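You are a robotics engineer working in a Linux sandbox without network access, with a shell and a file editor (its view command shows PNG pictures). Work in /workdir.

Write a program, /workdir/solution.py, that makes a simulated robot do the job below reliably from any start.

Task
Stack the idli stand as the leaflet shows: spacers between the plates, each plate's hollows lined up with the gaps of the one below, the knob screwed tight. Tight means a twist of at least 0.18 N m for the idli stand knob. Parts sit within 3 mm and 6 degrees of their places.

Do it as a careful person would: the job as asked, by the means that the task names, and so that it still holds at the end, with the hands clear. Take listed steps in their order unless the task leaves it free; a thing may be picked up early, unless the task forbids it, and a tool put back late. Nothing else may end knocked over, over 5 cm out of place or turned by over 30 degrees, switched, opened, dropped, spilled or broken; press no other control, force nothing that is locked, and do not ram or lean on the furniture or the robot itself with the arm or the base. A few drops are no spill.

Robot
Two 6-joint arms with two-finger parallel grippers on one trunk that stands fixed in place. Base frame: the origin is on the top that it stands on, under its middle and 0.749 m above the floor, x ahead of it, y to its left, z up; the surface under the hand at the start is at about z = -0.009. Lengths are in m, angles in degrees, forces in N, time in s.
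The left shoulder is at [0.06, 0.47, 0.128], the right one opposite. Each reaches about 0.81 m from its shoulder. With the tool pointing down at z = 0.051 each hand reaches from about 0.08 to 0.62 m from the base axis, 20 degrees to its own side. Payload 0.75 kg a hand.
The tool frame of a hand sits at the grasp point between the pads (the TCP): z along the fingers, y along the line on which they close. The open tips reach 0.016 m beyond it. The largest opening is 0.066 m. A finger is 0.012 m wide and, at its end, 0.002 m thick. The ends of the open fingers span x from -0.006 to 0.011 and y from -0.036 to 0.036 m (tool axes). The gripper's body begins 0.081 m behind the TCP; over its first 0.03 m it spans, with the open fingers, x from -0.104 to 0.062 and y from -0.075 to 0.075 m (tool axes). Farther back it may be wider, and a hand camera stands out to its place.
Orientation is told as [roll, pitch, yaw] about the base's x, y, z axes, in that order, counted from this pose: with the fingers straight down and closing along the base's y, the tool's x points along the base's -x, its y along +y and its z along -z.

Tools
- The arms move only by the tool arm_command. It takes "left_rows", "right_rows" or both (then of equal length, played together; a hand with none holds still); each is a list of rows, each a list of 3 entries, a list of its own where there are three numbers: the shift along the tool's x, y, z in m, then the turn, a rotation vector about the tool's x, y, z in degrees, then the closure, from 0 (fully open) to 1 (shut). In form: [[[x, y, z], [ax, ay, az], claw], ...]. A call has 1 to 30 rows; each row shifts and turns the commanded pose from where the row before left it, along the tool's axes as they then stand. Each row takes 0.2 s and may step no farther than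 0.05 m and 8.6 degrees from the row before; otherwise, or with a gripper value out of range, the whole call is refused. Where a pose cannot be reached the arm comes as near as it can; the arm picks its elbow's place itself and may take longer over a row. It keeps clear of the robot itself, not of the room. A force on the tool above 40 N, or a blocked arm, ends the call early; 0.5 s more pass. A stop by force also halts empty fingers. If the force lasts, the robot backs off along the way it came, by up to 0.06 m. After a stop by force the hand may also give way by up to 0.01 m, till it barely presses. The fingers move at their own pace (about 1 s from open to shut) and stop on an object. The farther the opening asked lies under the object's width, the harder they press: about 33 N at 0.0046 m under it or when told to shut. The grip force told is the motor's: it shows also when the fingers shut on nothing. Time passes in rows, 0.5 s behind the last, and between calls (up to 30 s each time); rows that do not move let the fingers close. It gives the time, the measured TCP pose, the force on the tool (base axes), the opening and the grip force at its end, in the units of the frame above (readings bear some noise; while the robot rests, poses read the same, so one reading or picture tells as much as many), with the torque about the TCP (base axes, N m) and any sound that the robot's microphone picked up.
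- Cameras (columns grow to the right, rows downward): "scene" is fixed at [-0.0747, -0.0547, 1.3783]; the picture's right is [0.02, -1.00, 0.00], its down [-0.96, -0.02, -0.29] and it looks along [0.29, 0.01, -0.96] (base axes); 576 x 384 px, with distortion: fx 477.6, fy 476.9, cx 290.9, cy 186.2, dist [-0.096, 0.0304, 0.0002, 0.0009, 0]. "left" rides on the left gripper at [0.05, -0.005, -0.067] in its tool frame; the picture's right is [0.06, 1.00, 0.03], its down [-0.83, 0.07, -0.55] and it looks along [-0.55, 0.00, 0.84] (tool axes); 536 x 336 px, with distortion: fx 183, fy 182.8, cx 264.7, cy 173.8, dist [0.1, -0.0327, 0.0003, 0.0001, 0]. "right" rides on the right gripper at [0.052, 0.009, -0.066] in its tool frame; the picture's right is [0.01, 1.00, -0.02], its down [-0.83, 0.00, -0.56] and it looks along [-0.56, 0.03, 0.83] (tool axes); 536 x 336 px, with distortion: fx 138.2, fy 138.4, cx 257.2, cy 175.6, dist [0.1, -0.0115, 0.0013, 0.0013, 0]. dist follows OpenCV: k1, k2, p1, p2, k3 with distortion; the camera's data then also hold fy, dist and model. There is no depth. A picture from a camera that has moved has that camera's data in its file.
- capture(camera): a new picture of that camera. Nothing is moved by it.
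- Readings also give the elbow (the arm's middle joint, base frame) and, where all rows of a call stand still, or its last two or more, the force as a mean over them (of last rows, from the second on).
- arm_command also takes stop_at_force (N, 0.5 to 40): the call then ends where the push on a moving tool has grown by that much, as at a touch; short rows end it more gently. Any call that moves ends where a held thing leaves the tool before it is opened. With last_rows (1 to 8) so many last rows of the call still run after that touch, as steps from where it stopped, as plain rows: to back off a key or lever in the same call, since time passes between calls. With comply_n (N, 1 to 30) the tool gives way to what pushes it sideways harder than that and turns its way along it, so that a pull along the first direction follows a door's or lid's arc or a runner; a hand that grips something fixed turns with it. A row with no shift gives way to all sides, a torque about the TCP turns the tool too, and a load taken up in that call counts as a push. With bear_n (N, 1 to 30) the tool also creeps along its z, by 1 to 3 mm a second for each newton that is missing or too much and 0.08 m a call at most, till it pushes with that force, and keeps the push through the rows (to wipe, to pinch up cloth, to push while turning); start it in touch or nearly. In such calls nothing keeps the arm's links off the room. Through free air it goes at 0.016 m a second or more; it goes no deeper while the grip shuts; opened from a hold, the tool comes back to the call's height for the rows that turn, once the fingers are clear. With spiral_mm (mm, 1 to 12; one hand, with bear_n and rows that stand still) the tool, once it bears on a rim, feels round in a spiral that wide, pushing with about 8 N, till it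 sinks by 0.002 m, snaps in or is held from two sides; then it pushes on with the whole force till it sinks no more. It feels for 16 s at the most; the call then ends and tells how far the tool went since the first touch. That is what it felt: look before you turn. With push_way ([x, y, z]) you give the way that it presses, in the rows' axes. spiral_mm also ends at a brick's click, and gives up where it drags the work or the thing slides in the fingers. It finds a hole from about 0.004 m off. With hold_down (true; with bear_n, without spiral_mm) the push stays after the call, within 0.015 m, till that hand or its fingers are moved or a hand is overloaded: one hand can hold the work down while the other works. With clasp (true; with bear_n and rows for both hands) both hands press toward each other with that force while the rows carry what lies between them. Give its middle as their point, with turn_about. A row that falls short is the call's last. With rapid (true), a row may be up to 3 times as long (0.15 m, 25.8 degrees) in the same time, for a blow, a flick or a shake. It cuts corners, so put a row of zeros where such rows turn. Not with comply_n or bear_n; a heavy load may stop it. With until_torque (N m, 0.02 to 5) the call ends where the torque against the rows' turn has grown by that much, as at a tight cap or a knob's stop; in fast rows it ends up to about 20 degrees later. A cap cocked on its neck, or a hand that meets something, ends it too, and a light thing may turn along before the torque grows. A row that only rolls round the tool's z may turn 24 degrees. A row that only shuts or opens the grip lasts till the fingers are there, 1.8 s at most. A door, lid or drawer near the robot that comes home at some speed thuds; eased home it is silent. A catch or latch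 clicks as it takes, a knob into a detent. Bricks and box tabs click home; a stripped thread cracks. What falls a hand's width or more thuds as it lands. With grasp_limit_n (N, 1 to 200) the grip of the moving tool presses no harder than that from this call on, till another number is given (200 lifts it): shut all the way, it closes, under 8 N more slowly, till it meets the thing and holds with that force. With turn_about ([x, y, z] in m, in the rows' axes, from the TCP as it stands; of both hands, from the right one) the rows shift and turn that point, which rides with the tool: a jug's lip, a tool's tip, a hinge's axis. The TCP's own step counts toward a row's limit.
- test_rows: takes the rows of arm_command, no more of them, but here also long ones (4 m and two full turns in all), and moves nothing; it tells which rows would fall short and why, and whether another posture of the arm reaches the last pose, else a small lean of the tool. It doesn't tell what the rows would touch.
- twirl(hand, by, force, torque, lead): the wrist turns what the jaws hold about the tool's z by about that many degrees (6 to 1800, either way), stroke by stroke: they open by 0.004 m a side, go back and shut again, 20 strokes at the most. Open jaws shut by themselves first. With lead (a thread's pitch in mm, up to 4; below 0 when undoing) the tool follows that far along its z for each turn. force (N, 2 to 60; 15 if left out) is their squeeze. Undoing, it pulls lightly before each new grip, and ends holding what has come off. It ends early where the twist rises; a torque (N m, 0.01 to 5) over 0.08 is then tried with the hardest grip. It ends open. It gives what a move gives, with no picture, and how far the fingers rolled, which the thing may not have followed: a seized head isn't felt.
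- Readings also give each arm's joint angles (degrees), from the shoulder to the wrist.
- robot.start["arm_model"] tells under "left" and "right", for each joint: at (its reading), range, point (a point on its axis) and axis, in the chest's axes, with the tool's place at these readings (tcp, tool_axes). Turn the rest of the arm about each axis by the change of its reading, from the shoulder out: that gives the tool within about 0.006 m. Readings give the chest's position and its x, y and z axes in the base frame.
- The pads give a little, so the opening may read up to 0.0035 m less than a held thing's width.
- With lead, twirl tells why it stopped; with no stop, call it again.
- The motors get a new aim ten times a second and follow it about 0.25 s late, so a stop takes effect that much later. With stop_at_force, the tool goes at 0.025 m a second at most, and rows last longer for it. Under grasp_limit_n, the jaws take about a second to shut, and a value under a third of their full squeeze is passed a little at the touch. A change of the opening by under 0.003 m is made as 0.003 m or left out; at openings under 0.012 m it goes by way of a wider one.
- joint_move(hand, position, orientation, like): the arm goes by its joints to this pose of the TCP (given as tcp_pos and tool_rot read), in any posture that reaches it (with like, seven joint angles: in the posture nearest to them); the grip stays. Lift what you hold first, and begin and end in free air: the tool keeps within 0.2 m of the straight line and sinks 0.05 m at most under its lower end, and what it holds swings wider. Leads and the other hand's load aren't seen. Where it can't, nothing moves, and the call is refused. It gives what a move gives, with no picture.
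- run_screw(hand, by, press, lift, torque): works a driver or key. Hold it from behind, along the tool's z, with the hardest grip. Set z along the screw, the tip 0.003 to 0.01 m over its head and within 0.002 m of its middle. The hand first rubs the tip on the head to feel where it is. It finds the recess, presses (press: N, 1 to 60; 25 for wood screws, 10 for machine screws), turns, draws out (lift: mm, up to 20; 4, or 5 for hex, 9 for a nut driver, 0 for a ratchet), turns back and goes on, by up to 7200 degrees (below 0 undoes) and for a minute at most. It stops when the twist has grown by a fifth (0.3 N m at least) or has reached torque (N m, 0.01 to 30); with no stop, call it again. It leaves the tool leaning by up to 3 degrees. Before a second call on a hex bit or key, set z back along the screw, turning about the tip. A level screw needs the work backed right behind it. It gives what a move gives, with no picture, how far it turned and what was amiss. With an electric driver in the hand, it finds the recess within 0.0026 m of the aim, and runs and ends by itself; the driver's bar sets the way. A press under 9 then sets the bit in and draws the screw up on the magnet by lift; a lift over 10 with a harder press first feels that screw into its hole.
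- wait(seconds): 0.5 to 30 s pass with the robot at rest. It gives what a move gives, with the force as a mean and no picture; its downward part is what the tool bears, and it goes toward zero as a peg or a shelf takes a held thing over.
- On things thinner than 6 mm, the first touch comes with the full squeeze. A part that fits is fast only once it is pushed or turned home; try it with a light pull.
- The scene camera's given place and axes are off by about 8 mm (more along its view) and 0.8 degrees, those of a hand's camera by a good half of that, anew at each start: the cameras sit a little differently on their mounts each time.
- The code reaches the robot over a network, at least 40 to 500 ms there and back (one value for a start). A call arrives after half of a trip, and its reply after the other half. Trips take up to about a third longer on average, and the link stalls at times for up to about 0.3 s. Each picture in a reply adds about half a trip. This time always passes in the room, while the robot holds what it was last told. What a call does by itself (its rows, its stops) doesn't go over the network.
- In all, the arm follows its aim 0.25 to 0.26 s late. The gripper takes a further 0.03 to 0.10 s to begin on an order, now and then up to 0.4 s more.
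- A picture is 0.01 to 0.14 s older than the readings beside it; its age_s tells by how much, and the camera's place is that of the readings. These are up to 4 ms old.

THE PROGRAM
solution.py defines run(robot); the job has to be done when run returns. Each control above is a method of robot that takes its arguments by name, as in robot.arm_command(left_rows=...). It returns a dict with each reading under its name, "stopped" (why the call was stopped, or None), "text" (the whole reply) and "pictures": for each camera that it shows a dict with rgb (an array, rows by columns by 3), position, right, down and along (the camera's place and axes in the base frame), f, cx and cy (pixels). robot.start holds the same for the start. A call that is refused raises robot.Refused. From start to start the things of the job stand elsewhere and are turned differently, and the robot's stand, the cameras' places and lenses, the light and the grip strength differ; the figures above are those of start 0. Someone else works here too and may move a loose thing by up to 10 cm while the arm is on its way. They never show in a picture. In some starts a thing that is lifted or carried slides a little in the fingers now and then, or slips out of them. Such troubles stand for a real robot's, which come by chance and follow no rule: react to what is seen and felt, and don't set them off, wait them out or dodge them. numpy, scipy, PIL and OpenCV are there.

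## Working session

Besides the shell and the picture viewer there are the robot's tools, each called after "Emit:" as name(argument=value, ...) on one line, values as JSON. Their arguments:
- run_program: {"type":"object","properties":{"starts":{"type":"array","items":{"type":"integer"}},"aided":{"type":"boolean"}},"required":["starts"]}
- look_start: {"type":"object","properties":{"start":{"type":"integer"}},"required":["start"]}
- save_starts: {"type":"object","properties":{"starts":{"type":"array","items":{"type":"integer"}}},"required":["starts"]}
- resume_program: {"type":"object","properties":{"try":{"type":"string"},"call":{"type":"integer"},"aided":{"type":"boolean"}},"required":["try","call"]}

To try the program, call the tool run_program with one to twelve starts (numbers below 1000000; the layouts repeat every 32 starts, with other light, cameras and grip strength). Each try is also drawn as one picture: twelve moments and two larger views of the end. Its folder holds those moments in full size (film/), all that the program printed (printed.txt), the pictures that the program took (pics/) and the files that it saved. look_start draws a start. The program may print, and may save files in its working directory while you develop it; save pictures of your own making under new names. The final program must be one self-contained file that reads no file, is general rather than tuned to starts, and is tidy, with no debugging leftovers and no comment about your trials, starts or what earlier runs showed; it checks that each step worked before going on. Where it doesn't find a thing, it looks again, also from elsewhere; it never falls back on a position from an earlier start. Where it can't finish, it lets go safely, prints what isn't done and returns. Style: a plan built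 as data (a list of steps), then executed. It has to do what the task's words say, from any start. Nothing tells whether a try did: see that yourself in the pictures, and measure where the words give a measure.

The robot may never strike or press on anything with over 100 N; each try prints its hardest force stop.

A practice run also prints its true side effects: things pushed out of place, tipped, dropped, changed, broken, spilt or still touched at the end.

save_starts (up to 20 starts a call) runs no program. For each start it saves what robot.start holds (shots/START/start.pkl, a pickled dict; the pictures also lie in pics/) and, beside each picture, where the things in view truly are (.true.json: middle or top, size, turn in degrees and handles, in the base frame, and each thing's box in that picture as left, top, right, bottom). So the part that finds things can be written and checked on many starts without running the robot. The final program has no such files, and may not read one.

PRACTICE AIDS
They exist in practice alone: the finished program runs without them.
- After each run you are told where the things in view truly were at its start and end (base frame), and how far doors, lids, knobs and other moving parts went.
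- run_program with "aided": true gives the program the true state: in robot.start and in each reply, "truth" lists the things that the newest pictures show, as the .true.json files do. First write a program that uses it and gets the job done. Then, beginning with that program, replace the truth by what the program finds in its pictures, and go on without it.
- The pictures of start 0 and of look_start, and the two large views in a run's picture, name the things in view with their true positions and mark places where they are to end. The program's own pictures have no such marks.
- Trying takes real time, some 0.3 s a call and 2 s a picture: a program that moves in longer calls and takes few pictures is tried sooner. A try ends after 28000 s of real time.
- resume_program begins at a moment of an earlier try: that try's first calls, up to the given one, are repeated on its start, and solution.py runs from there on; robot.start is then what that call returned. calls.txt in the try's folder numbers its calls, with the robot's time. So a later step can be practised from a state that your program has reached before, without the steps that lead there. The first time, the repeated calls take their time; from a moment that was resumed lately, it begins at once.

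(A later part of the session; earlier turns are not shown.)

```bash
cd /workdir && ls && ls src dev runs && cat src/p1_geom.py
```

```text
__pycache__
dev
pics
runs
shots
solution.py
src
start0
v
dev:
ana1.py
ana2.py
base.py
build.sh
e1.py
e2.py
e3.py
e4.py
e5.py
e6.py
e7.py
e8.py
hook.py
kin.py
load.py
mont.py
pics.py
poses.pkl
pp.sh
view.py

runs:
003_start11
004_start0
005_start1
006_start1
006_start14
006_start9
007_start9
008_start14
008_start9
009_start9
010_start18
010_start8
011_start18
011_start29
011_start8
012_start18
013_start18
014_start18

src:
p1_geom.py
p2_view.py
p3_plate.py
p5_arm.py
"""Stack the idli stand: plates and spacers onto the rod, then the knob, screwed tight.

Each hand first calibrates its camera on its own fingers and its joints on the plates.
Parts are then taken by a leaning hand, so that the rod can pass beside the gripper's
body, and are led all the way down the rod. Every step is checked in a picture.
"""
import itertools
from dataclasses import dataclass

import cv2
import numpy as np
from scipy import ndimage
from scipy.optimize import least_squares

# Shapes of the parts at scale 1 (m). The scale itself is measured in each run.
PLATE_R, PLATE_H, SHEET_H = 0.081, 0.0243, 0.013
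LIP_R, LIP_H = 0.0012, 0.0008
HUB_R, BORE_R = 0.0106, 0.0053
SPACER_R, SPACER_H = 0.0111, 0.0135
KNOB_R, KNOB_H = 0.0163, 0.025
FOOT_R, FOOT_EDGE_H, SEAT_H = 0.0573, 0.009, 0.027
ROD_R, ROD_H = 0.004, 0.179

# The gripper (m): its opening, and where the fingertips are along the tool's z and x.
FULL_OPENING, TIP, PAD_X = 0.066, 0.016, 0.003

UP = np.array([0.0, 0.0, 1.0])
DEG = np.pi / 180


class Trouble(Exception):
    """A step did not work out."""


# ---------------------------------------------------------------- geometry

def rot(vector):
    return cv2.Rodrigues(np.asarray(vector, float))[0]


def rotvec(matrix):
    v = np.array([matrix[2, 1] - matrix[1, 2], matrix[0, 2] - matrix[2, 0], matrix[1, 0] - matrix[0, 1]]) / 2
    sine = np.linalg.norm(v)
    return v * np.arctan2(sine, (np.trace(matrix) - 1) / 2) / max(sine, 1e-12)


def rot_y(a):
    c, s = np.cos(a), np.sin(a)
    return np.array([[c, 0, s], [0, 1, 0], [-s, 0, c]])


def rot_z(a):
    c, s = np.cos(a), np.sin(a)
    return np.array([[c, -s, 0], [s, c, 0], [0, 0, 1]])


def wrap(a, period=2 * np.pi):
    return (a + period / 2) % period - period / 2


def unit(v):
    return v / np.maximum(np.linalg.norm(v, axis=-1, keepdims=True), 1e-12)


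def gap(a, b):
    """Level distance between two places."""
    return float(np.hypot(a[0] - b[0], a[1] - b[1]))


def ring(n, radius=1.0, height=0.0):
    a = np.arange(n) * 2 * np.pi / n
    return np.c_[radius * np.cos(a), radius * np.sin(a), np.full(n, height)]


@dataclass
class Pose:
    p: np.ndarray
    R: np.ndarray

    def __matmul__(self, other):
        return Pose(self.p + self.R @ other.p, self.R @ other.R)

    def __call__(self, points):
        return np.asarray(points) @ self.R.T + self.p

    def inverse(self):
        return Pose(-self.R.T @ self.p, self.R.T)

    def shifted(self, by):
        return Pose(self.p + by, self.R)

    def nudged(self, x):
        """Shifted by x[:3] and turned about its own origin by x[3:6]."""
        return Pose(self.p + x[:3], rot(x[3:6]) @ self.R)

    @property
    def yaw(self):
        return np.arctan2(self.R[1, 0] - self.R[0, 1], self.R[0, 0] + self.R[1, 1])

    @property
    def tilt(self):
        return np.arccos(np.clip(self.R[2, 2], -1, 1))


def upright(xy, z, yaw=0.0):
    return Pose(np.array([xy[0], xy[1], z]), rot_z(yaw))


def tool_pose(xy, z, heading, lean):
    """Fingers down, then swung by `lean` toward the direction `heading`."""
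    return Pose(np.array([xy[0], xy[1], z]), rot_z(heading) @ rot_y(np.pi - lean))


def soften(residuals, width):
    """Residuals whose squares grow only slowly beyond `width`."""
    return np.sign(residuals) * width * np.sqrt(np.log1p((residuals / width) ** 2))


def solve(residuals, start, spread, mean=0.0):
    """Least squares under a Gaussian prior; gives the values and their covariance."""
    spread = np.asarray(spread, float)
    result = least_squares(lambda z: np.r_[residuals(mean + (z - 1) * spread), z - 1],
                           (start - mean) / spread + 1, method='lm', diff_step=1e-5, xtol=1e-5, ftol=1e-5)
    covariance = np.linalg.inv(result.jac.T @ result.jac) * np.outer(spread, spread)
    return mean + (result.x - 1) * spread, covariance


class Chain:
    """Kinematics of one arm: waist, shoulder, elbow and a roll-pitch-roll wrist."""

    def __init__(self, model, chest):
        shoulder, elbow, wrist = np.array(model['point'])[[1, 3, 5]]
        self.shoulder = shoulder + chest
        self.upper = np.linalg.norm(elbow - shoulder)
        self.fore = np.linalg.norm(wrist - elbow)
        self.hand = np.linalg.norm(model['tcp'] - wrist)
        outward = np.cross(model['axis'][1], UP)
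        self.crook = np.arctan2((elbow - shoulder) @ outward, (elbow - shoulder)[2]) - model['at'][1] * DEG
        self.low, self.high = np.array(model['range'])[[0, 1, 3, 4, 5, 6]].T * DEG

    def links(self, q):
        """The elbow's and the wrist's frames and the tool's pose."""
        waist = rot_z(q[0])
        elbow = Pose(self.shoulder + self.upper * (waist @ rot_y(q[1] + self.crook))[:, 2],
                     waist @ rot_y(q[1] + q[2]))
        wrist = Pose(elbow.p + self.fore * elbow.R[:, 2], elbow.R @ rot_z(q[3]))
        R = wrist.R @ rot_y(q[4]) @ rot_z(q[5])
        return elbow, wrist, Pose(wrist.p + self.hand * R[:, 2], R)

    def forward(self, q):
        return self.links(q)[2]

    def inverse(self, pose):
        """Joints for a pose; beyond reach the elbow comes out straight."""
        w = pose.p - self.hand * pose.R[:, 2] - self.shoulder
        bend = np.arccos(np.clip((w @ w - self.upper ** 2 - self.fore ** 2) / (2 * self.upper * self.fore), -1, 1))
        rise = np.arctan2(self.fore * np.sin(bend), self.upper + self.fore * np.cos(bend))
        q = [np.arctan2(w[1], w[0]), np.arctan2(np.hypot(w[0], w[1]), w[2]) - rise - self.crook, bend + self.crook]
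        M = (rot_z(q[0]) @ rot_y(q[1] + q[2])).T @ pose.R
        return np.array(q + [np.arctan2(M[1, 2], M[0, 2]), np.arccos(np.clip(M[2, 2], -1, 1)),
                             np.arctan2(M[2, 1], -M[2, 0])])

    def ease(self, q):
        """Angle left to the joints' ends, to a straight elbow and to a straight wrist."""
        return min((q - self.low).min(), (self.high - q).min(), q[2] - self.crook - 12 * DEG, q[4] - 12 * DEG)

    def levers(self, q):
        """Lever arms of the hand's weight about the six joints."""
        elbow, wrist, tool = self.links(q)
        mass = tool([-0.024, 0.0, -0.09])
        joints = ((self.shoulder, elbow.R[:, 1]), (elbow.p, elbow.R[:, 1]),
                  (wrist.p, wrist.R[:, 2]), (wrist.p, wrist.R[:, 1]))
        return np.array([0] + [a[1] * (mass[0] - p[0]) - a[0] * (mass[1] - p[1]) for p, a in joints] + [0])
```

```bash
cd /workdir && cat src/p2_view.py src/p3_plate.py
```

```text
# ---------------------------------------------------------------- pictures

# One finger in tool axes, counted from its pad: the outline that the hand camera
# sees near the tip, and corners that enclose all of it.
FINGER_OUTLINE = np.array([[12.6, 18.0, -20], [5.1, 3.3, 16], [5.1, 0.5, 16], [-4.7, 0.5, 16], [-24.2, 5.8, -40]]) / 1000
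FINGER_HULL = np.array([[x * side, y, z] for side in (-1, 1) for x, y, z in (
    (5.5, 0, 16), (5.5, 3.5, 16), (18, 3, -20), (15, 18, -20), (31, 6, -56), (31, 30, -56), (24, 6, -85), (24, 30, -85))]) / 1000


def both_fingers(points, opening):
    return [(points + [PAD_X, opening / 2, 0]) * [1, side, 1] for side in (-1, 1)]


def sample(image, uv, outside=None):
    mode = dict(mode='nearest') if outside is None else dict(mode='constant', cval=outside)
    return ndimage.map_coordinates(image, [uv[..., 1], uv[..., 0]], order=1, **mode)


def camera_pose(picture):
    u, _, vt = np.linalg.svd(np.array([picture['right'], picture['down'], picture['along']], float).T)
    return Pose(np.array(picture['position'], float), u @ vt)


@dataclass
class Edges:
    """Edge points found in a picture for some of a model's points."""
    index: np.ndarray
    uv: np.ndarray
    normal: np.ndarray

    def misses(self, uv):
        return ((uv[self.index] - self.uv) * self.normal).sum(1)


class View:
    """A hand camera's picture with the joints at which it was taken."""

    def __init__(self, picture, model, opening):
        self.model, self.opening = model, opening
        self.rgb = np.asarray(picture['rgb'], np.float32)
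        self.focal = np.array([picture['f'], picture.get('fy', picture['f'])])
        self.centre = np.array([picture['cx'], picture['cy']])
        self.dist = np.array(picture.get('dist', np.zeros(5)), float)
        r = np.linspace(0, 3, 61)
        self.widest = r[np.argmax(r * self.bulge(r * r))] - 0.05
        self.q = model.chain.inverse(camera_pose(picture) @ model.told_mount.inverse())
        red, green, blue = self.rgb.transpose(2, 0, 1)
        self.grey = (red + green) / 2
        self.bright = self.rgb.max(2)
        self.steel = self.rgb.min(2)
        self.blue = (blue - red) / (blue + red + 20)
        self.place()

    def place(self):
        """Work out where the camera was, and what the fingers hide, from the calibration."""
        self.tool = self.model.tool(self.q)
        self.pose = self.tool @ self.model.mount()
        hidden = np.zeros(self.grey.shape, np.uint8)
        share = np.linspace(0, 1, 12)[:, None, None, None]
        for corners in both_fingers(FINGER_HULL, self.opening):
            c = self.model.mount().inverse()((share * corners[:, None] + (1 - share) * corners).reshape(-1, 3))
            cv2.fillConvexPoly(hidden, cv2.convexHull(self.pixels(c).astype(np.int32)), 1)
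        hidden[[0, -1]] = hidden[:, [0, -1]] = 1
        self.clear = 1 - cv2.dilate(hidden, np.ones((5, 5))).astype(np.float32)

    def bulge(self, r2):
        return 1 + r2 * (self.dist[0] + r2 * (self.dist[1] + r2 * self.dist[4]))

    def pixels(self, c):
        """Pixels of points given in the camera's axes."""
        xy = c[..., :2] / np.maximum(c[..., 2], np.hypot(c[..., 0], c[..., 1]) / self.widest + 1e-9)[..., None]
        x, y = xy[..., 0], xy[..., 1]
        r2, (p1, p2) = x * x + y * y, self.dist[2:4]
        skew = np.stack([2 * p1 * x * y + p2 * (r2 + 2 * x * x), p1 * (r2 + 2 * y * y) + 2 * p2 * x * y], -1)
        return (xy * self.bulge(r2)[..., None] + skew) * self.focal + self.centre

    def project(self, points):
        return self.pixels((points - self.pose.p) @ self.pose.R)

    def shows(self, points):
        c = (points - self.pose.p) @ self.pose.R
        ahead = c[..., 2] * self.widest > np.hypot(c[..., 0], c[..., 1])
        return ahead & (sample(self.clear, self.pixels(c), 0) > 0.9)

    def flatten(self, pose, half, step):
        """A grid on the xy plane of `pose`: its points, their pixels, and which are in sight."""
        nx, ny = np.round(np.broadcast_to(half, 2) / step).astype(int)
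        points = pose(np.mgrid[-nx:nx + 1, -ny:ny + 1, 0:1][..., 0].transpose(1, 2, 0) * step)
        return points, self.project(points), self.shows(points)

    def edges(self, image, uv, normal, reach, least, masked=True):
        """Where `image` falls most steeply along each normal, within `reach` pixels."""
        steps = np.arange(-reach - 1, reach + 1.01, 0.2)
        lines = uv[:, None] + normal[:, None] * steps[:, None]
        fall = -5 * ndimage.gaussian_filter1d(sample(image, lines), 3, axis=1, order=1, mode='nearest')
        best = fall[:, 5:-5].argmax(1) + 5
        rows = np.arange(len(uv))
        good = (fall[rows, best] > least) & (best > 5) & (best < len(steps) - 6)
        good &= ((lines[rows, best] > 2) & (lines[rows, best] < np.array(image.shape[::-1]) - 3)).all(1)
        if masked:
            good &= sample(self.clear, lines[rows, best], 0) > 0.9
        return Edges(rows[good], lines[rows, best][good], normal[good])

    def circle_edges(self, image, points, reach, least):
        """Edges of a disc, given by points round it, that is brighter than what lies beyond."""
        uv = self.project(points)
        along = np.roll(uv, -1, 0) - np.roll(uv, 1, 0)
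        found = self.edges(image, uv, unit(np.c_[-along[:, 1], along[:, 0]]), reach, least)
        keep = self.shows(points)[found.index]
        return Edges(found.index[keep], found.uv[keep], found.normal[keep])


def around(image, radius, n=8):
    """The image as seen `radius` cells away in n directions."""
    size = image.shape[::-1]
    return np.array([cv2.warpAffine(image, np.array([[1, 0, -y], [0, 1, -x]]), size, borderMode=cv2.BORDER_REPLICATE)
                     for x, y, _ in ring(n, radius)])


def blur(image, sigma):
    return cv2.GaussianBlur(image, (0, 0), sigma)


def peaks(score, least, spacing):
    """Cells where the score has a local top, best first."""
    cells = np.argwhere((score > least) & (score == ndimage.maximum_filter(score, spacing)))
    return cells[np.argsort(-score[tuple(cells.T)])]


def finger_outline(opening):
    """Points on both fingers' outlines, and a neighbour of each along the outline."""
    points, neighbours = [], []
    for side, corners in zip((1, -1), both_fingers(FINGER_OUTLINE, opening)):
        for a, b, n in ((0, 1, 20), (2, 3, 6), (3, 4, 20)):
            share = np.linspace(0, 1, n + 2)[1:-1, None]
            points.append(corners[a] + share * (corners[b] - corners[a]))
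            neighbours.append(points[-1] + 0.01 * side * (corners[b] - corners[a]))
    return np.vstack(points), np.vstack(neighbours)


def fit_mount(views, told):
    """How the camera truly sits on the hand, from the fingers' outlines in its pictures."""
    outlines = [finger_outline(view.opening) for view in views]

    def drawn(x):
        to_camera = told.nudged(x).inverse()
        for view, (points, neighbours) in zip(views, outlines):
            uv = view.pixels(to_camera(points))
            along = unit(view.pixels(to_camera(neighbours)) - uv)
            yield view, uv, np.c_[-along[:, 1], along[:, 0]]

    shifts = np.mgrid[-16:17:2, -16:17:2, -16:17:2].reshape(3, -1).T / 1000
    score = -20 * (shifts ** 2).sum(1)
    for (view, _, inward), (points, _) in zip(drawn(np.zeros(6)), outlines):
        uv = view.pixels((points - told.p - shifts[:, None]) @ told.R)
        light = np.log(np.clip(blur(view.bright, 1.2), 20, 130))
        score += np.clip(sample(light, uv - 3 * inward) - sample(light, uv + 3 * inward), -0.5, 0.5).mean(1)
    x = np.r_[shifts[score.argmax()], 0, 0, 0]
    for reach in (6, 4, 2, 2):
        found = [view.edges(view.bright, uv, inward, reach, 5, masked=False) for view, uv, inward in drawn(x)]

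        def misses(x):
            return np.concatenate([edges.misses(uv) for edges, (_, uv, _) in zip(found, drawn(x))])

        x, covariance = solve(lambda x: soften(misses(x), reach / 5) / 0.8, x, [0.005] * 3 + [0.007] * 3)
    if (np.abs(misses(x)) < 0.8).sum() < 0.5 * sum(len(points) for points, _ in outlines):
        raise Trouble('the fingers do not show clearly in the hand camera')
    return x, covariance


# ---------------------------------------------------------------- plates

# A plate's frame sits in the middle of its sheet; its x and y run through the gaps.
STEAM_HOLES = PLATE_R * np.vstack([np.array([[0.7346, 0, 0], [0.8476, 0.097, 0], [0.8476, -0.097, 0]]) @ rot_z(k * np.pi / 2).T
                                   for k in range(4)])
LIP = ring(72, PLATE_R - LIP_R, LIP_H)


@dataclass
class PlateSighting:
    """What one picture shows of one plate."""
    view: View
    holes: np.ndarray
    hole_uv: np.ndarray
    rim: Edges
    pose: Pose = None
    covariance: np.ndarray = None

    def misses(self, seen, scale):
        """Pixel errors of the holes and of the rim for a plate posed `seen` in the camera's axes."""
        holes = self.view.pixels(seen(STEAM_HOLES[self.holes] * scale)) - self.hole_uv
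        lip = seen(LIP * scale)
        outward = unit(np.cross(lip, np.cross(seen.R[:, 2], lip - seen.p)))
        return holes, self.rim.misses(self.view.pixels(lip + LIP_R * outward))

    def residuals(self, seen, scale, width=0.5):
        holes, rim = self.misses(seen, scale)
        return np.r_[soften(holes.ravel(), width) / 0.25, soften(rim, width) / 0.8]


def dark_spots(view, pose, half, step=0.001):
    """Places on the xy plane of `pose` that look like steam holes."""
    points, uv, seen = view.flatten(pose, half, step)
    light = np.log(sample(view.grey, uv) + 15)
    fine = blur(light, 0.001 / step)
    depth = around(fine, 0.0052 / step).min(0) - fine
    bowl = blur(light, 0.003 / step) - blur(light, 0.0015 / step)
    seen = ndimage.minimum_filter(seen, int(0.006 / step), mode='constant')
    cells = peaks(bowl, 0.01, 5)
    cells = cells[(seen & (depth > 0.09))[tuple(cells.T)]][:150]
    spots = []
    for i, j in cells:
        offset = [(a - c) / (2 * (a - 2 * b + c) - 1e-9) for a, b, c in (bowl[i - 1:i + 2, j], bowl[i, j - 1:j + 2])]
        spots.append(points[i, j] + pose.R[:, :2] @ offset * step)
    return np.array(spots).reshape(-1, 3)


def plate_guesses(spots, pose, scale, tolerance=0.005):
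    """Plate poses on the xy plane of `pose` that explain many of the spots, best first."""
    flat = pose.inverse()(spots) @ [1, 1j, 0]
    pattern = STEAM_HOLES @ [scale, 1j * scale, 0]
    apart = np.abs(flat[:, None] - flat)
    guesses = []
    for a, b in np.argwhere(np.abs(apart - abs(pattern[1] - pattern[2])) < 0.004):
        turn = (flat[a] - flat[b]) / apart[a, b] / 1j
        middle = (flat[a] + flat[b]) / 2
        if np.abs(flat - (middle + turn * (pattern[0] - pattern[1].real))).min() > 0.004:
            continue
        turns = turn * np.exp(1j * DEG * np.arange(-14, 15, 2))
        centres = middle - turns * pattern[1].real
        misses = np.abs((centres[:, None] + turns[:, None] * pattern)[..., None] - flat).min(2)
        votes = (1 / (1 + (misses / tolerance) ** 4)).sum(1)
        best = votes.argmax()
        guesses.append((votes[best], centres[best], turns[best]))
    kept = []
    for votes, centre, turn in sorted(guesses, key=lambda guess: -guess[0]):
        if votes > 3.8 and all(abs(centre - other) > 0.03 for other, _ in kept):
            kept.append((centre, turn))
    return [pose @ upright([centre.real, centre.imag], 0, np.angle(turn)) for centre, turn in kept]


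def fit_plate(view, guess, scale, slack=1.0):
    """Fit a plate near `guess`; None if the picture does not bear it out."""
    x = np.zeros(6)
    spread = [0.02, 0.02, 0.004 * slack, 0.02 * slack, 0.02 * slack, 0.2]
    to_camera = view.pose.inverse()
    per_metre = view.focal[0] / np.linalg.norm(guess.p - view.pose.p)
    for tolerance in (0.007, 0.004, 0.0025):
        pose = guess.nudged(x)
        spots = dark_spots(view, pose, 0.085)
        if len(spots) < 3:
            return None
        apart = np.linalg.norm(pose(STEAM_HOLES * scale)[:, None] - spots, axis=2)
        holes = np.flatnonzero(apart.min(1) < tolerance)
        rim = view.circle_edges(view.steel, pose(ring(72, PLATE_R, LIP_H) * scale), max(2.0, tolerance * per_metre), 8)
        sighting = PlateSighting(view, holes, view.project(spots[apart.argmin(1)[holes]]), rim)
        width = max(0.5, tolerance * per_metre / 8)
        x, sighting.covariance = solve(lambda x: sighting.residuals(to_camera @ guess.nudged(x), scale, width), x, spread)
    sighting.pose = guess.nudged(x)
    hole_misses, rim_misses = sighting.misses(to_camera @ sighting.pose, scale)
    good_holes, good_rim = (np.linalg.norm(hole_misses, axis=1) < 1.5).sum(), (np.abs(rim_misses) < 1.2).sum()
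    return sighting if good_holes >= 4 and good_rim >= 12 and good_holes + good_rim / 6 >= 8 else None


def find_plates(view, plane, half, scale, slack=1.0):
    """All plates that lie about on the xy plane of `plane`, within `half` of its origin."""
    found = []
    for guess in plate_guesses(dark_spots(view, plane, half), plane, scale)[:6]:
        if all(gap(guess.p, other.pose.p) > 0.08 for other in found):
            sighting = fit_plate(view, guess, scale, slack)
            if sighting:
                found.append(sighting)
    return found


class Model:
    """Where one arm's tool and camera truly are, learnt from the plates it has seen.

    Its numbers: joint offsets (0:6), give of the joints under the hand's weight (6:12),
    tilt of the stand (12:14), the camera's mount (14:20), the board's height and the parts' scale.
    """
    SPREAD = np.array([1e-5, 0.02, 0.02, 0.04, 0.04, 0.04] + [1e-5, 0.02, 0.02, 0.05, 0.05, 1e-5] + [0.012] * 2
                      + [0.05] * 6 + [0.01, 0.03])
    MEAN = np.array([0.0] * 9 + [-0.03, -0.03] + [0.0] * 9 + [0.008, 1.0])

    def __init__(self, chain, told_mount):
        self.chain, self.told_mount = chain, told_mount
        self.x = self.MEAN.copy()
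        self.set_mount(np.zeros(6), np.eye(6) * 0.006 ** 2)
        self.tracks = []

    floor = property(lambda self: self.x[20])
    scale = property(lambda self: self.x[21])

    def set_mount(self, mount, covariance):
        self.x[14:20] = self.finger_mount = mount
        self.finger_weight = np.linalg.inv(np.linalg.cholesky(covariance + np.diag([0.0003] * 3 + [0.001] * 3) ** 2))

    def stand(self, x):
        R = rot([x[12], x[13], 0.0])
        return Pose(self.chain.shoulder - R @ self.chain.shoulder, R)

    def mount(self, x=None):
        return self.told_mount.nudged((self.x if x is None else x)[14:20])

    def tool(self, q, x=None):
        x = self.x if x is None else x
        return self.stand(x) @ self.chain.forward(q + x[:6] + x[6:12] * self.chain.levers(q))

    def joints(self, pose):
        q = self.chain.inverse(self.stand(self.x).inverse() @ pose) - self.x[:6]
        return q - self.x[6:12] * self.chain.levers(q)

    def learn(self, sightings):
        """Take in plates seen lying on the board, and fit the model anew."""
        for sighting in sightings:
            pose = sighting.pose
            for track in self.tracks:
                x, y, yaw = track['place']
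                if gap(pose.p, (x, y)) < 0.025 and abs(wrap(pose.yaw - yaw, np.pi / 2)) < 8 * DEG:
                    track['seen'].append((sighting, np.round((pose.yaw - yaw) / (np.pi / 2)) * np.pi / 2))
                    break
            else:
                self.tracks.append(dict(place=np.r_[pose.p[:2], pose.yaw], seen=[(sighting, 0.0)]))
        n = len(self.x)
        places = np.concatenate([track['place'] for track in self.tracks])

        def residuals(z):
            mount, to_camera = self.mount(z), {}
            out = [self.finger_weight @ (z[14:20] - self.finger_mount)]
            for track, place in zip(self.tracks, z[n:].reshape(-1, 3)):
                for sighting, quarter in track['seen']:
                    view = sighting.view
                    if view not in to_camera:
                        to_camera[view] = (self.tool(view.q, z) @ mount).inverse()
                    plate = upright(place, z[20] + SHEET_H * z[21], place[2] + quarter)
                    out.append(sighting.residuals(to_camera[view] @ plate, z[21], 1.0))
            return np.concatenate(out)

        z, _ = solve(residuals, np.r_[self.x, places], np.r_[self.SPREAD, np.full(len(places), 0.3)], np.r_[self.MEAN, places])
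        self.x = z[:n]
        self.rms = np.sqrt(np.mean(residuals(z) ** 2))
        for track, place in zip(self.tracks, z[n:].reshape(-1, 3)):
            track['place'] = place
```

```bash
cd /workdir && cat src/p5_arm.py dev/build.sh dev/hook.py dev/load.py dev/pics.py dev/pp.sh
```

```text
# ---------------------------------------------------------------- arms

def read_pose(reply, side):
    roll, pitch, yaw = np.array(reply[side + '_tool_rot']) * DEG
    return Pose(np.array(reply[side + '_tcp_pos'], float), rot_z(yaw) @ rot_y(pitch) @ rot([roll, 0, 0]) @ rot_y(np.pi))


class Arm:
    """Moves one arm, with all poses given as they truly are."""

    def __init__(self, robot, side):
        start = robot.start
        self.robot, self.side = robot, side
        self.chain = Chain(start['arm_model'][side], np.array(start['chest position']))
        self.aim = read_pose(start, side)
        self.model = Model(self.chain, self.aim.inverse() @ camera_pose(start['pictures'][side]))
        self.claw = 0.0
        self.note(start)

    pose = property(lambda self: self.model.tool(self.q))
    wish = property(lambda self: self.model.tool(self.chain.inverse(self.aim)))

    def note(self, reply):
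        self.reply = reply
        self.q = self.chain.inverse(read_pose(reply, self.side))
        self.opening = reply[self.side + '_opening']

    def look(self):
        return View(self.robot.capture(camera=self.side)['pictures'][self.side], self.model, self.opening)

    def send(self, aims, **options):
        for first in range(0, len(aims), 30):
            rows = []
            for aim in aims[first:first + 30]:
                step, self.aim = self.aim.inverse() @ aim, aim
                rows.append([step.p.tolist(), (rotvec(step.R) / DEG).tolist(), self.claw])
            self.note(self.robot.arm_command(**{self.side + '_rows': rows}, **options))
            if self.reply['stopped']:
                self.aim = read_pose(self.reply, self.side)
                raise Trouble('the %s arm stopped: %s' % (self.side, self.reply['stopped']))

    def open(self, width):
        self.claw = float(np.clip(1 - width / FULL_OPENING, 0, 1))
        self.send([self.aim])

    def line(self, a, b, step):
        """Poses from a to b on which the wrist moves straight and the hand turns evenly."""
        back = np.array([0, 0, -self.chain.hand])
        turn = rotvec(a.R.T @ b.R)
        n = int(max(np.linalg.norm(b.p - a.p) / step, np.linalg.norm(turn) / (5 * DEG))) + 1
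        frames = [Pose(a(back) + s * (b(back) - a(back)), a.R @ rot(s * turn)) for s in np.arange(1, n + 1) / n]
        return [Pose(frame(-back), frame.R) for frame in frames]

    def go(self, *poses, step=0.025):
        path = [self.wish]
        for pose in poses:
            path += self.line(path[-1], pose, step)
        self.send([self.chain.forward(self.model.joints(pose)) for pose in path[1:]])

    def feed(self, stations, point, tolerance, tries=8):
        """Go from station to station, each time aiming off by what the soft joints have fallen short so far.

        Gives what `point` of the tool still misses of the last station."""
        lead = self.wish(point) - self.pose(point)
        for k, station in enumerate(stations + stations[-1:] * tries):
            self.go(station.shifted(lead), step=0.006)
            miss = station(point) - self.pose(point)
            lead = lead + miss
            if np.abs(lead).max() > 0.014 or k + 1 >= len(stations) and np.linalg.norm(miss / tolerance) < 1:
                break
        return stations[-1](point) - self.pose(point)


#!/bin/sh
# build.sh [experiment] : concatenates the parts (and the hook)
cd /workdir
if [ "$1" = final ]; then cat src/p*.py > solution.py
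elif [ -f "dev/$1.py" ]; then cat src/p*.py dev/$1.py dev/hook.py > solution.py
else (cat src/p*.py; echo "VERBOSE = ${1:-1}"; cat dev/hook.py dev/trace.py) > solution.py; fi
python -m pyflakes solution.py 2>/dev/null || python -m py_compile solution.py; wc -l solution.py


# ---- development hook
import pickle as _pickle, time as _time, traceback as _tb
np.set_printoptions(precision=4, suppress=True, linewidth=220)
_LOG = []
_run = run
_look, _note = Arm.look, Arm.note
def _hlook(self):
    r = self.robot.capture(camera=self.side)
    import inspect
    _LOG.append(dict(kind='pic', side=self.side, pic=r['pictures'][self.side], truth=r.get('truth'), opening=self.opening, x=self.model.x.copy(), t=self.reply['t'],
                     by='/'.join(f.function for f in inspect.stack(0)[1:5][::-1])))
    if VERBOSE: print('   [pic %d]' % (sum(e['kind'] == 'pic' for e in _LOG) - 1))
    return View(r['pictures'][self.side], self.model, self.opening)
def _hnote(self, r):
    _note(self, r)
    _LOG.append(dict(kind='move', side=self.side, r={k: v for k, v in r.items() if k != 'pictures'}, aim=(self.aim.p, self.aim.R), x=self.model.x.copy()))
    if VERBOSE > 1 or r.get('stopped'):
        print('     ', self.side[0], 't', r['t'], (self.pose.p * 1000).round(1), 'trail', ((self.chain.inverse(self.aim) - self.q) / DEG).round(2), 'F', r[self.side + '_wrist_force'], 'op', self.opening, r[self.side + '_gripper_force'], r.get('stopped') or '', [l for l in r.get('text', '').split('\n') if 'sound' in l.lower() or 'heard' in l.lower()] or '')
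Arm.look, Arm.note = _hlook, _hnote
def run(robot):
    try:
        _run(robot)
    except Exception:
        print(_tb.format_exc())
    finally:
        _pickle.dump(dict(log=_LOG, start=dict(robot.start)), open('log.pkl', 'wb'))
import glob, pickle, sys, time, json
sys.path.insert(0, '/workdir/dev')
from mont import mont
for _f in sorted(glob.glob('/workdir/src/p*.py')): exec(compile(open(_f).read(), _f, 'exec'))
np.set_printoptions(precision=4, suppress=True, linewidth=200)
def model_of(start, h):
    return Model(Chain(start['arm_model'][h], np.array(start['chest position'])), read_pose(start, h).inverse() @ camera_pose(start['pictures'][h]))
def load(run):
    d = pickle.load(open(glob.glob(f'/workdir/runs/{run}/log.pkl')[-1], 'rb'))
    return d['start'], [e for e in d['log'] if e['kind'] == 'pic'], [e for e in d['log'] if e['kind'] == 'move']
def view_of(st, e):
    M = model_of(st, e['side']); M.x = e['x']; return View(e['pic'], M, e['opening'])
def bgr(v): return v.rgb[:, :, ::-1].astype(np.uint8).copy()
exec(open('/workdir/dev/load.py').read())
import argparse
ap = argparse.ArgumentParser(); ap.add_argument('run'); ap.add_argument('k', type=int, nargs='+'); ap.add_argument('-c', type=int, default=3); ap.add_argument('-s', type=float, default=1); ap.add_argument('-g', type=float, default=1); ap.add_argument('--crop', type=lambda s: [int(x) for x in s.split(',')]); ap.add_argument('-t', default=None)
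a = ap.parse_args(); st, P, Mv = load(a.run); ims = []
for k in a.k:
    im = P[k]['pic']['rgb'][:, :, ::-1].copy(); o = a.crop or (0, 0)
    cv2.putText(im, str(k), (o[0] + 3, o[1] + 12), 0, 0.45, (0, 255, 255), 1); ims.append(im)
    if a.t: print(k, P[k]['t'], [(t['name'], t['centre'], t['yaw'], t.get('tilt')) for t in P[k]['truth'] or [] if a.t in t['name']])
mont(ims, a.c, a.s, gamma=a.g, crop=a.crop)
#!/bin/sh
# compact print of a run's output
awk '/^   \[pic/{printf "%s ", $2; next}{print}' /workdir/runs/$1/printed.txt | sed 's/\.0\([],]\)/\1/g' | cut -c1-${2:-200}
```

```bash
cd /workdir && cat dev/e7.py; cat dev/e8.py
```

```text
VERBOSE = 1
def truth_of(robot, name):
    return [t for t in robot.start['truth'] if t['name'] == name]
def run(robot):
    L, A = Arm(robot, 'left'), Arm(robot, 'right')
    M = A.model
    L.go(tool_pose([0.3, 0.45], 0.27, 0, 0))
    plates = sorted(truth_of(robot, 'idli plate'), key=lambda t: t['centre'][1])
    spacers = sorted(truth_of(robot, 'steel spacer'), key=lambda t: t['centre'][1])
    foot = truth_of(robot, 'idli stand foot')[0]; knob = truth_of(robot, 'idli stand knob')[0]
    print(foot, knob, plates[0], spacers[0])
    sh = A.chain.shoulder
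    bearing = lambda p: np.arctan2(p[1] - sh[1], p[0] - sh[0])
    A.go(A.pose.shifted(0.04 * UP), tool_pose([0.35, -0.3], 0.26, 0.5, 0))
    v = [A.look()]; A.open(0.025); v.append(A.look()); A.open(0.066)
    M.set_mount(*fit_mount(v, M.told_mount))
    def see(slack=1):
        v = A.look()
        S = find_plates(v, upright(v.tool.p, M.floor + SHEET_H * M.scale), 0.25, M.scale, slack)
        M.learn(S); print('plates', len(S), M.rms, M.floor, M.scale)
        return S
    see(4)
    c = np.array(plates[0]['centre'])
    for z, h, l in ((0.15, 0.9, 0), (0.09, -0.5, 0), (0.07, 0.9, 25 * DEG)):
        A.go(tool_pose(c, z, bearing(c) + h, l)); see(3)
    c = np.array(plates[1]['centre'])
    A.go(tool_pose(c, 0.08, bearing(c), 25 * DEG)); see(2)
    f = np.array(foot['centre']); H = bearing(f); LEAN = 32 * DEG
    A.go(tool_pose(c, 0.24, H, LEAN), tool_pose(f, 0.24, H, LEAN)); see(2)
    P = np.array([t['place'][:2] for t in M.tracks]); Wt = np.array([len(t['seen']) for t in M.tracks]) ** 2
    Q = np.array([min((t['centre'][:2] for t in plates), key=lambda c: gap(c, p)) for p in P])
    p, q = P @ [1, 1j], Q @ [1, 1j]; pm, qm = np.average(p, weights=Wt), np.average(q, weights=Wt)
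    r = (Wt * (p - pm) * np.conj(q - qm)).sum(); r /= abs(r)
    print('map', np.abs(pm + r * (q - qm) - p) * 1000, np.angle(r) / DEG)
    def mp(c):
        z = pm + r * (c[0] + 1j * c[1] - qm); return np.array([z.real, z.imag])
    rod = mp(f); top = M.floor + ROD_H * M.scale
    G = np.array([PAD_X, 0, 0.011])
    def at(xy, z, h, l):
        T = tool_pose(xy, z, h, l); return T.shifted(-T.R @ G)

    def tr(name):
        return [(np.round(np.array(t['centre']) * 1000, 1).tolist(), t.get('yaw'), t.get('tilt')) for t in [e for e in _LOG if e['kind'] == 'pic'][-1]['truth'] if t['name'] in name + ' idli stand foot' and gap(t['centre'], A.pose.p) < 0.05]
    def show(name): A.look(); print('TRUTH', tr(name))
    def fresh_rod():
        for e in _LOG[::-1]:
            for t in (e.get('truth') or []):
                if t['name'] == 'idli stand foot': return mp(t['centre'])
    seat = M.floor + 0.0292 * M.scale
    def fresh(t):
        for e in _LOG[::-1]:
            for u in (e.get('truth') or []):
                if u['name'] == t['name'] and gap(u['centre'], t['centre']) < 0.025: return mp(u['centre'])
        return mp(t['centre'])
    seq = [plates[2], spacers[1], plates[3], spacers[0], plates[0], spacers[2], plates[1]]
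    for n, t in enumerate(seq):
        gh, hh = (0.0225, 0.024) if n % 2 == 0 else (0.010, 0.013)
        c = fresh(t); h = bearing(c) + [0.3, -0.4, -0.1, -0.7, -0.7, -0.3, -0.4][n]
        z = M.floor + gh * M.scale
        A.claw = 0.4
        A.go(at(c, 0.23, h, LEAN), at(c, z + 0.06, h, LEAN)); A.look()
        A.feed([at(c, z + d, h, LEAN) for d in (0.035, 0.025)], G, 0.003); A.look()
        print('pick miss', A.feed([at(c, z + d, h, LEAN) for d in (0.012, 0.004, 0)], G, 0.001) * 1000); A.look()
        A.open(0); show(t['name'])
        A.go(at(c, z + 0.04, h, LEAN), step=0.01)
        A.go(at(c, 0.24, h, LEAN), at(rod, 0.24, H, LEAN)); A.look()
        z0 = top + gh
        for off in ([(3, 0), (-3, 0), (0, 3), (4, 0), (-4, 0), (0, -4), (5, 0), (0, 5), (-6.5, 0)] if 0 else []) + [(0, 0)]:
            rod = fresh_rod(); r2 = rod + (rot_z(H) @ np.r_[off, 0])[:2] / 1000
            A.go(at(r2, z0 + 0.02, H, LEAN), step=0.008); t0 = A.reply['t']
            m = A.feed([at(r2, z0 + d, H, LEAN) for d in (0.015, 0.011, 0.008, 0.006, 0.004)], G, np.array([0.0007, 0.0007, 0.003])); t1 = A.reply['t']; show(t['name'])
            m2 = A.feed([at(r2, z0 + d, H, LEAN) for d in (0.001, -0.002, -0.006, -0.012)], G, np.array([0.01, 0.01, 0.003]), 2)
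            print('OFF', off, 'settle', m * 1000, t1 - t0, 'insert', m2 * 1000, A.reply['right_wrist_force']); show(t['name'])
            if off != (0, 0): A.go(at(rod, z0 + 0.035, H, LEAN), step=0.008); show(t['name'])
        m = A.feed([at(rod, z, H, LEAN) for z in np.linspace(z0 - 0.02, seat + gh + 0.001, 7 - n // 2 * 2)], G, np.array([0.003, 0.003, 0.001]), 3)
        print('down', m * 1000, A.reply['right_wrist_force']); show(t['name'])
        A.open(0.04); show(t['name'])
        A.go(at(rod, top + 0.025, H, LEAN), step=0.015); A.look()
        side = np.array([-np.sin(H), np.cos(H)])
        for d in (-0.04, 0.04): A.go(at(rod + d * side, top + 0.025, H, LEAN)); A.look()
        A.go(at(rod, 0.23, H, LEAN))
        seat += hh * M.scale
    global VERBOSE; VERBOSE = 2
    c = fresh(knob); h = bearing(c); G = np.array([0, 0, 0.008]); gh = 0.02 * M.scale; z = M.floor + gh
    A.claw = 0.15
    A.go(at(c, 0.23, h, 0), at(c, z + 0.06, h, 0)); A.look()
    A.feed([at(c, z + d, h, 0) for d in (0.035, 0.025)], G, 0.003); A.look()
    print('pick miss', A.feed([at(c, z + d, h, 0) for d in (0.012, 0.004, 0)], G, 0.001) * 1000); A.look()
    N = 'idli plate idli stand knob'
    A.open(0); show(N)
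    rod = fresh_rod(); z0 = top + gh
    A.go(at(c, 0.24, h, 0), at(rod, 0.24, H, 0)); show(N)
    m = A.feed([at(rod, z0 + d, H, 0) for d in (0.02, 0.015, 0.011, 0.008, 0.006, 0.004)], G, np.array([0.0007, 0.0007, 0.003])); show(N)
    m = A.feed([at(rod, z0 + d, H, 0) for d in (0.001, -0.002, -0.004, -0.006, -0.008)], G, np.array([0.01, 0.01, 0.003]), 0); show(N)
    print('z0', z0, m)
    for by in (360, 1800, 1800):
        r = robot.twirl(hand='right', by=by, force=15, torque=0.25, lead=1.5); A.note(r); print(r['text'][r['text'].index('chest axes'):]); show(N)
        if 'twist' in r['text']: break
VERBOSE = 0
class Wrap:
    def __init__(s, robot, start): s._r, s.start = robot, start
    def __getattr__(s, k): return getattr(s._r, k)
def run(robot):
    st, aim, x = _pickle.loads(STATE)
    A = Arm(Wrap(robot, st), 'right'); A.model.x = x; A.aim = Pose(*aim); A.note(robot.start); A.claw = 1.0
    def rep(tag):
        r = A.reply
        print(tag, r['t'], 'q6 %.1f trail %.2f' % (A.q[5] / DEG, wrap(A.chain.inverse(A.aim)[5] - A.q[5]) / DEG), 'p', (A.pose.p * 1000).round(1), 'F', r['right_wrist_force'], 'M', r['right_ft_torque'], A.opening, r['right_gripper_force'], r['text'].split('1.0]]')[-1].strip())
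    def tr():
        A.look(); print('     ', [(t['name'][-5:], np.round(np.array(t['centre']) * 1000).astype(int).tolist(), int(t.get('yaw')), t.get('tilt')) for t in _LOG[-1]['truth'] if 'plate' in t['name'] and t['centre'][2] > 0.14 or 'knob' in t['name'] or 'foot' in t['name']])
    def roll(by, step, sink=0.0):
        n = int(np.ceil(abs(by) / step)); a = A.aim
        A.send([a @ Pose(np.array([0, 0, sink * k / n]), rot_z(by * DEG * k / n)) for k in range(1, n + 1)])
    rep('start'); tr()
    C = A.chain
    q0 = A.q.copy()
    def aim(q6, F):
        q = q0.copy(); q[5] = q6 * DEG
        el, wr, T = C.links(q)
        q[1] += F * gap(T.p, C.shoulder) / 265; q[2] += F * gap(T.p, el.p) / 227
        return C.forward(q)
    def ramp(a, b, n): A.send([aim(*x) for x in np.linspace(a, b, n + 1)[1:]])
    F = 15; q6 = 0
    for stroke in range(9):
        A.open(0.045); ramp((q6, 0), (-130, 0), 40); rep('back'); A.open(0); rep('shut'); q6 = -130
        ramp((q6, 0), (q6, F), 5); rep('press'); tr()
        for k in range(26):
            ramp((q6, F), (q6 + 10, F), 2); q6 += 10
            hard = abs(A.reply['right_ft_torque'][2]) > 0.2
            if k % 8 == 0 or hard: rep('turn'); tr()
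            if hard: break
        if hard: break
        ramp((q6, F), (q6, 0), 3); rep('relax')
    for k in range(40):
        ramp((q6, F), (q6 + 1, F), 1); q6 += 1; rep('fine')
        if k % 2: tr()
```

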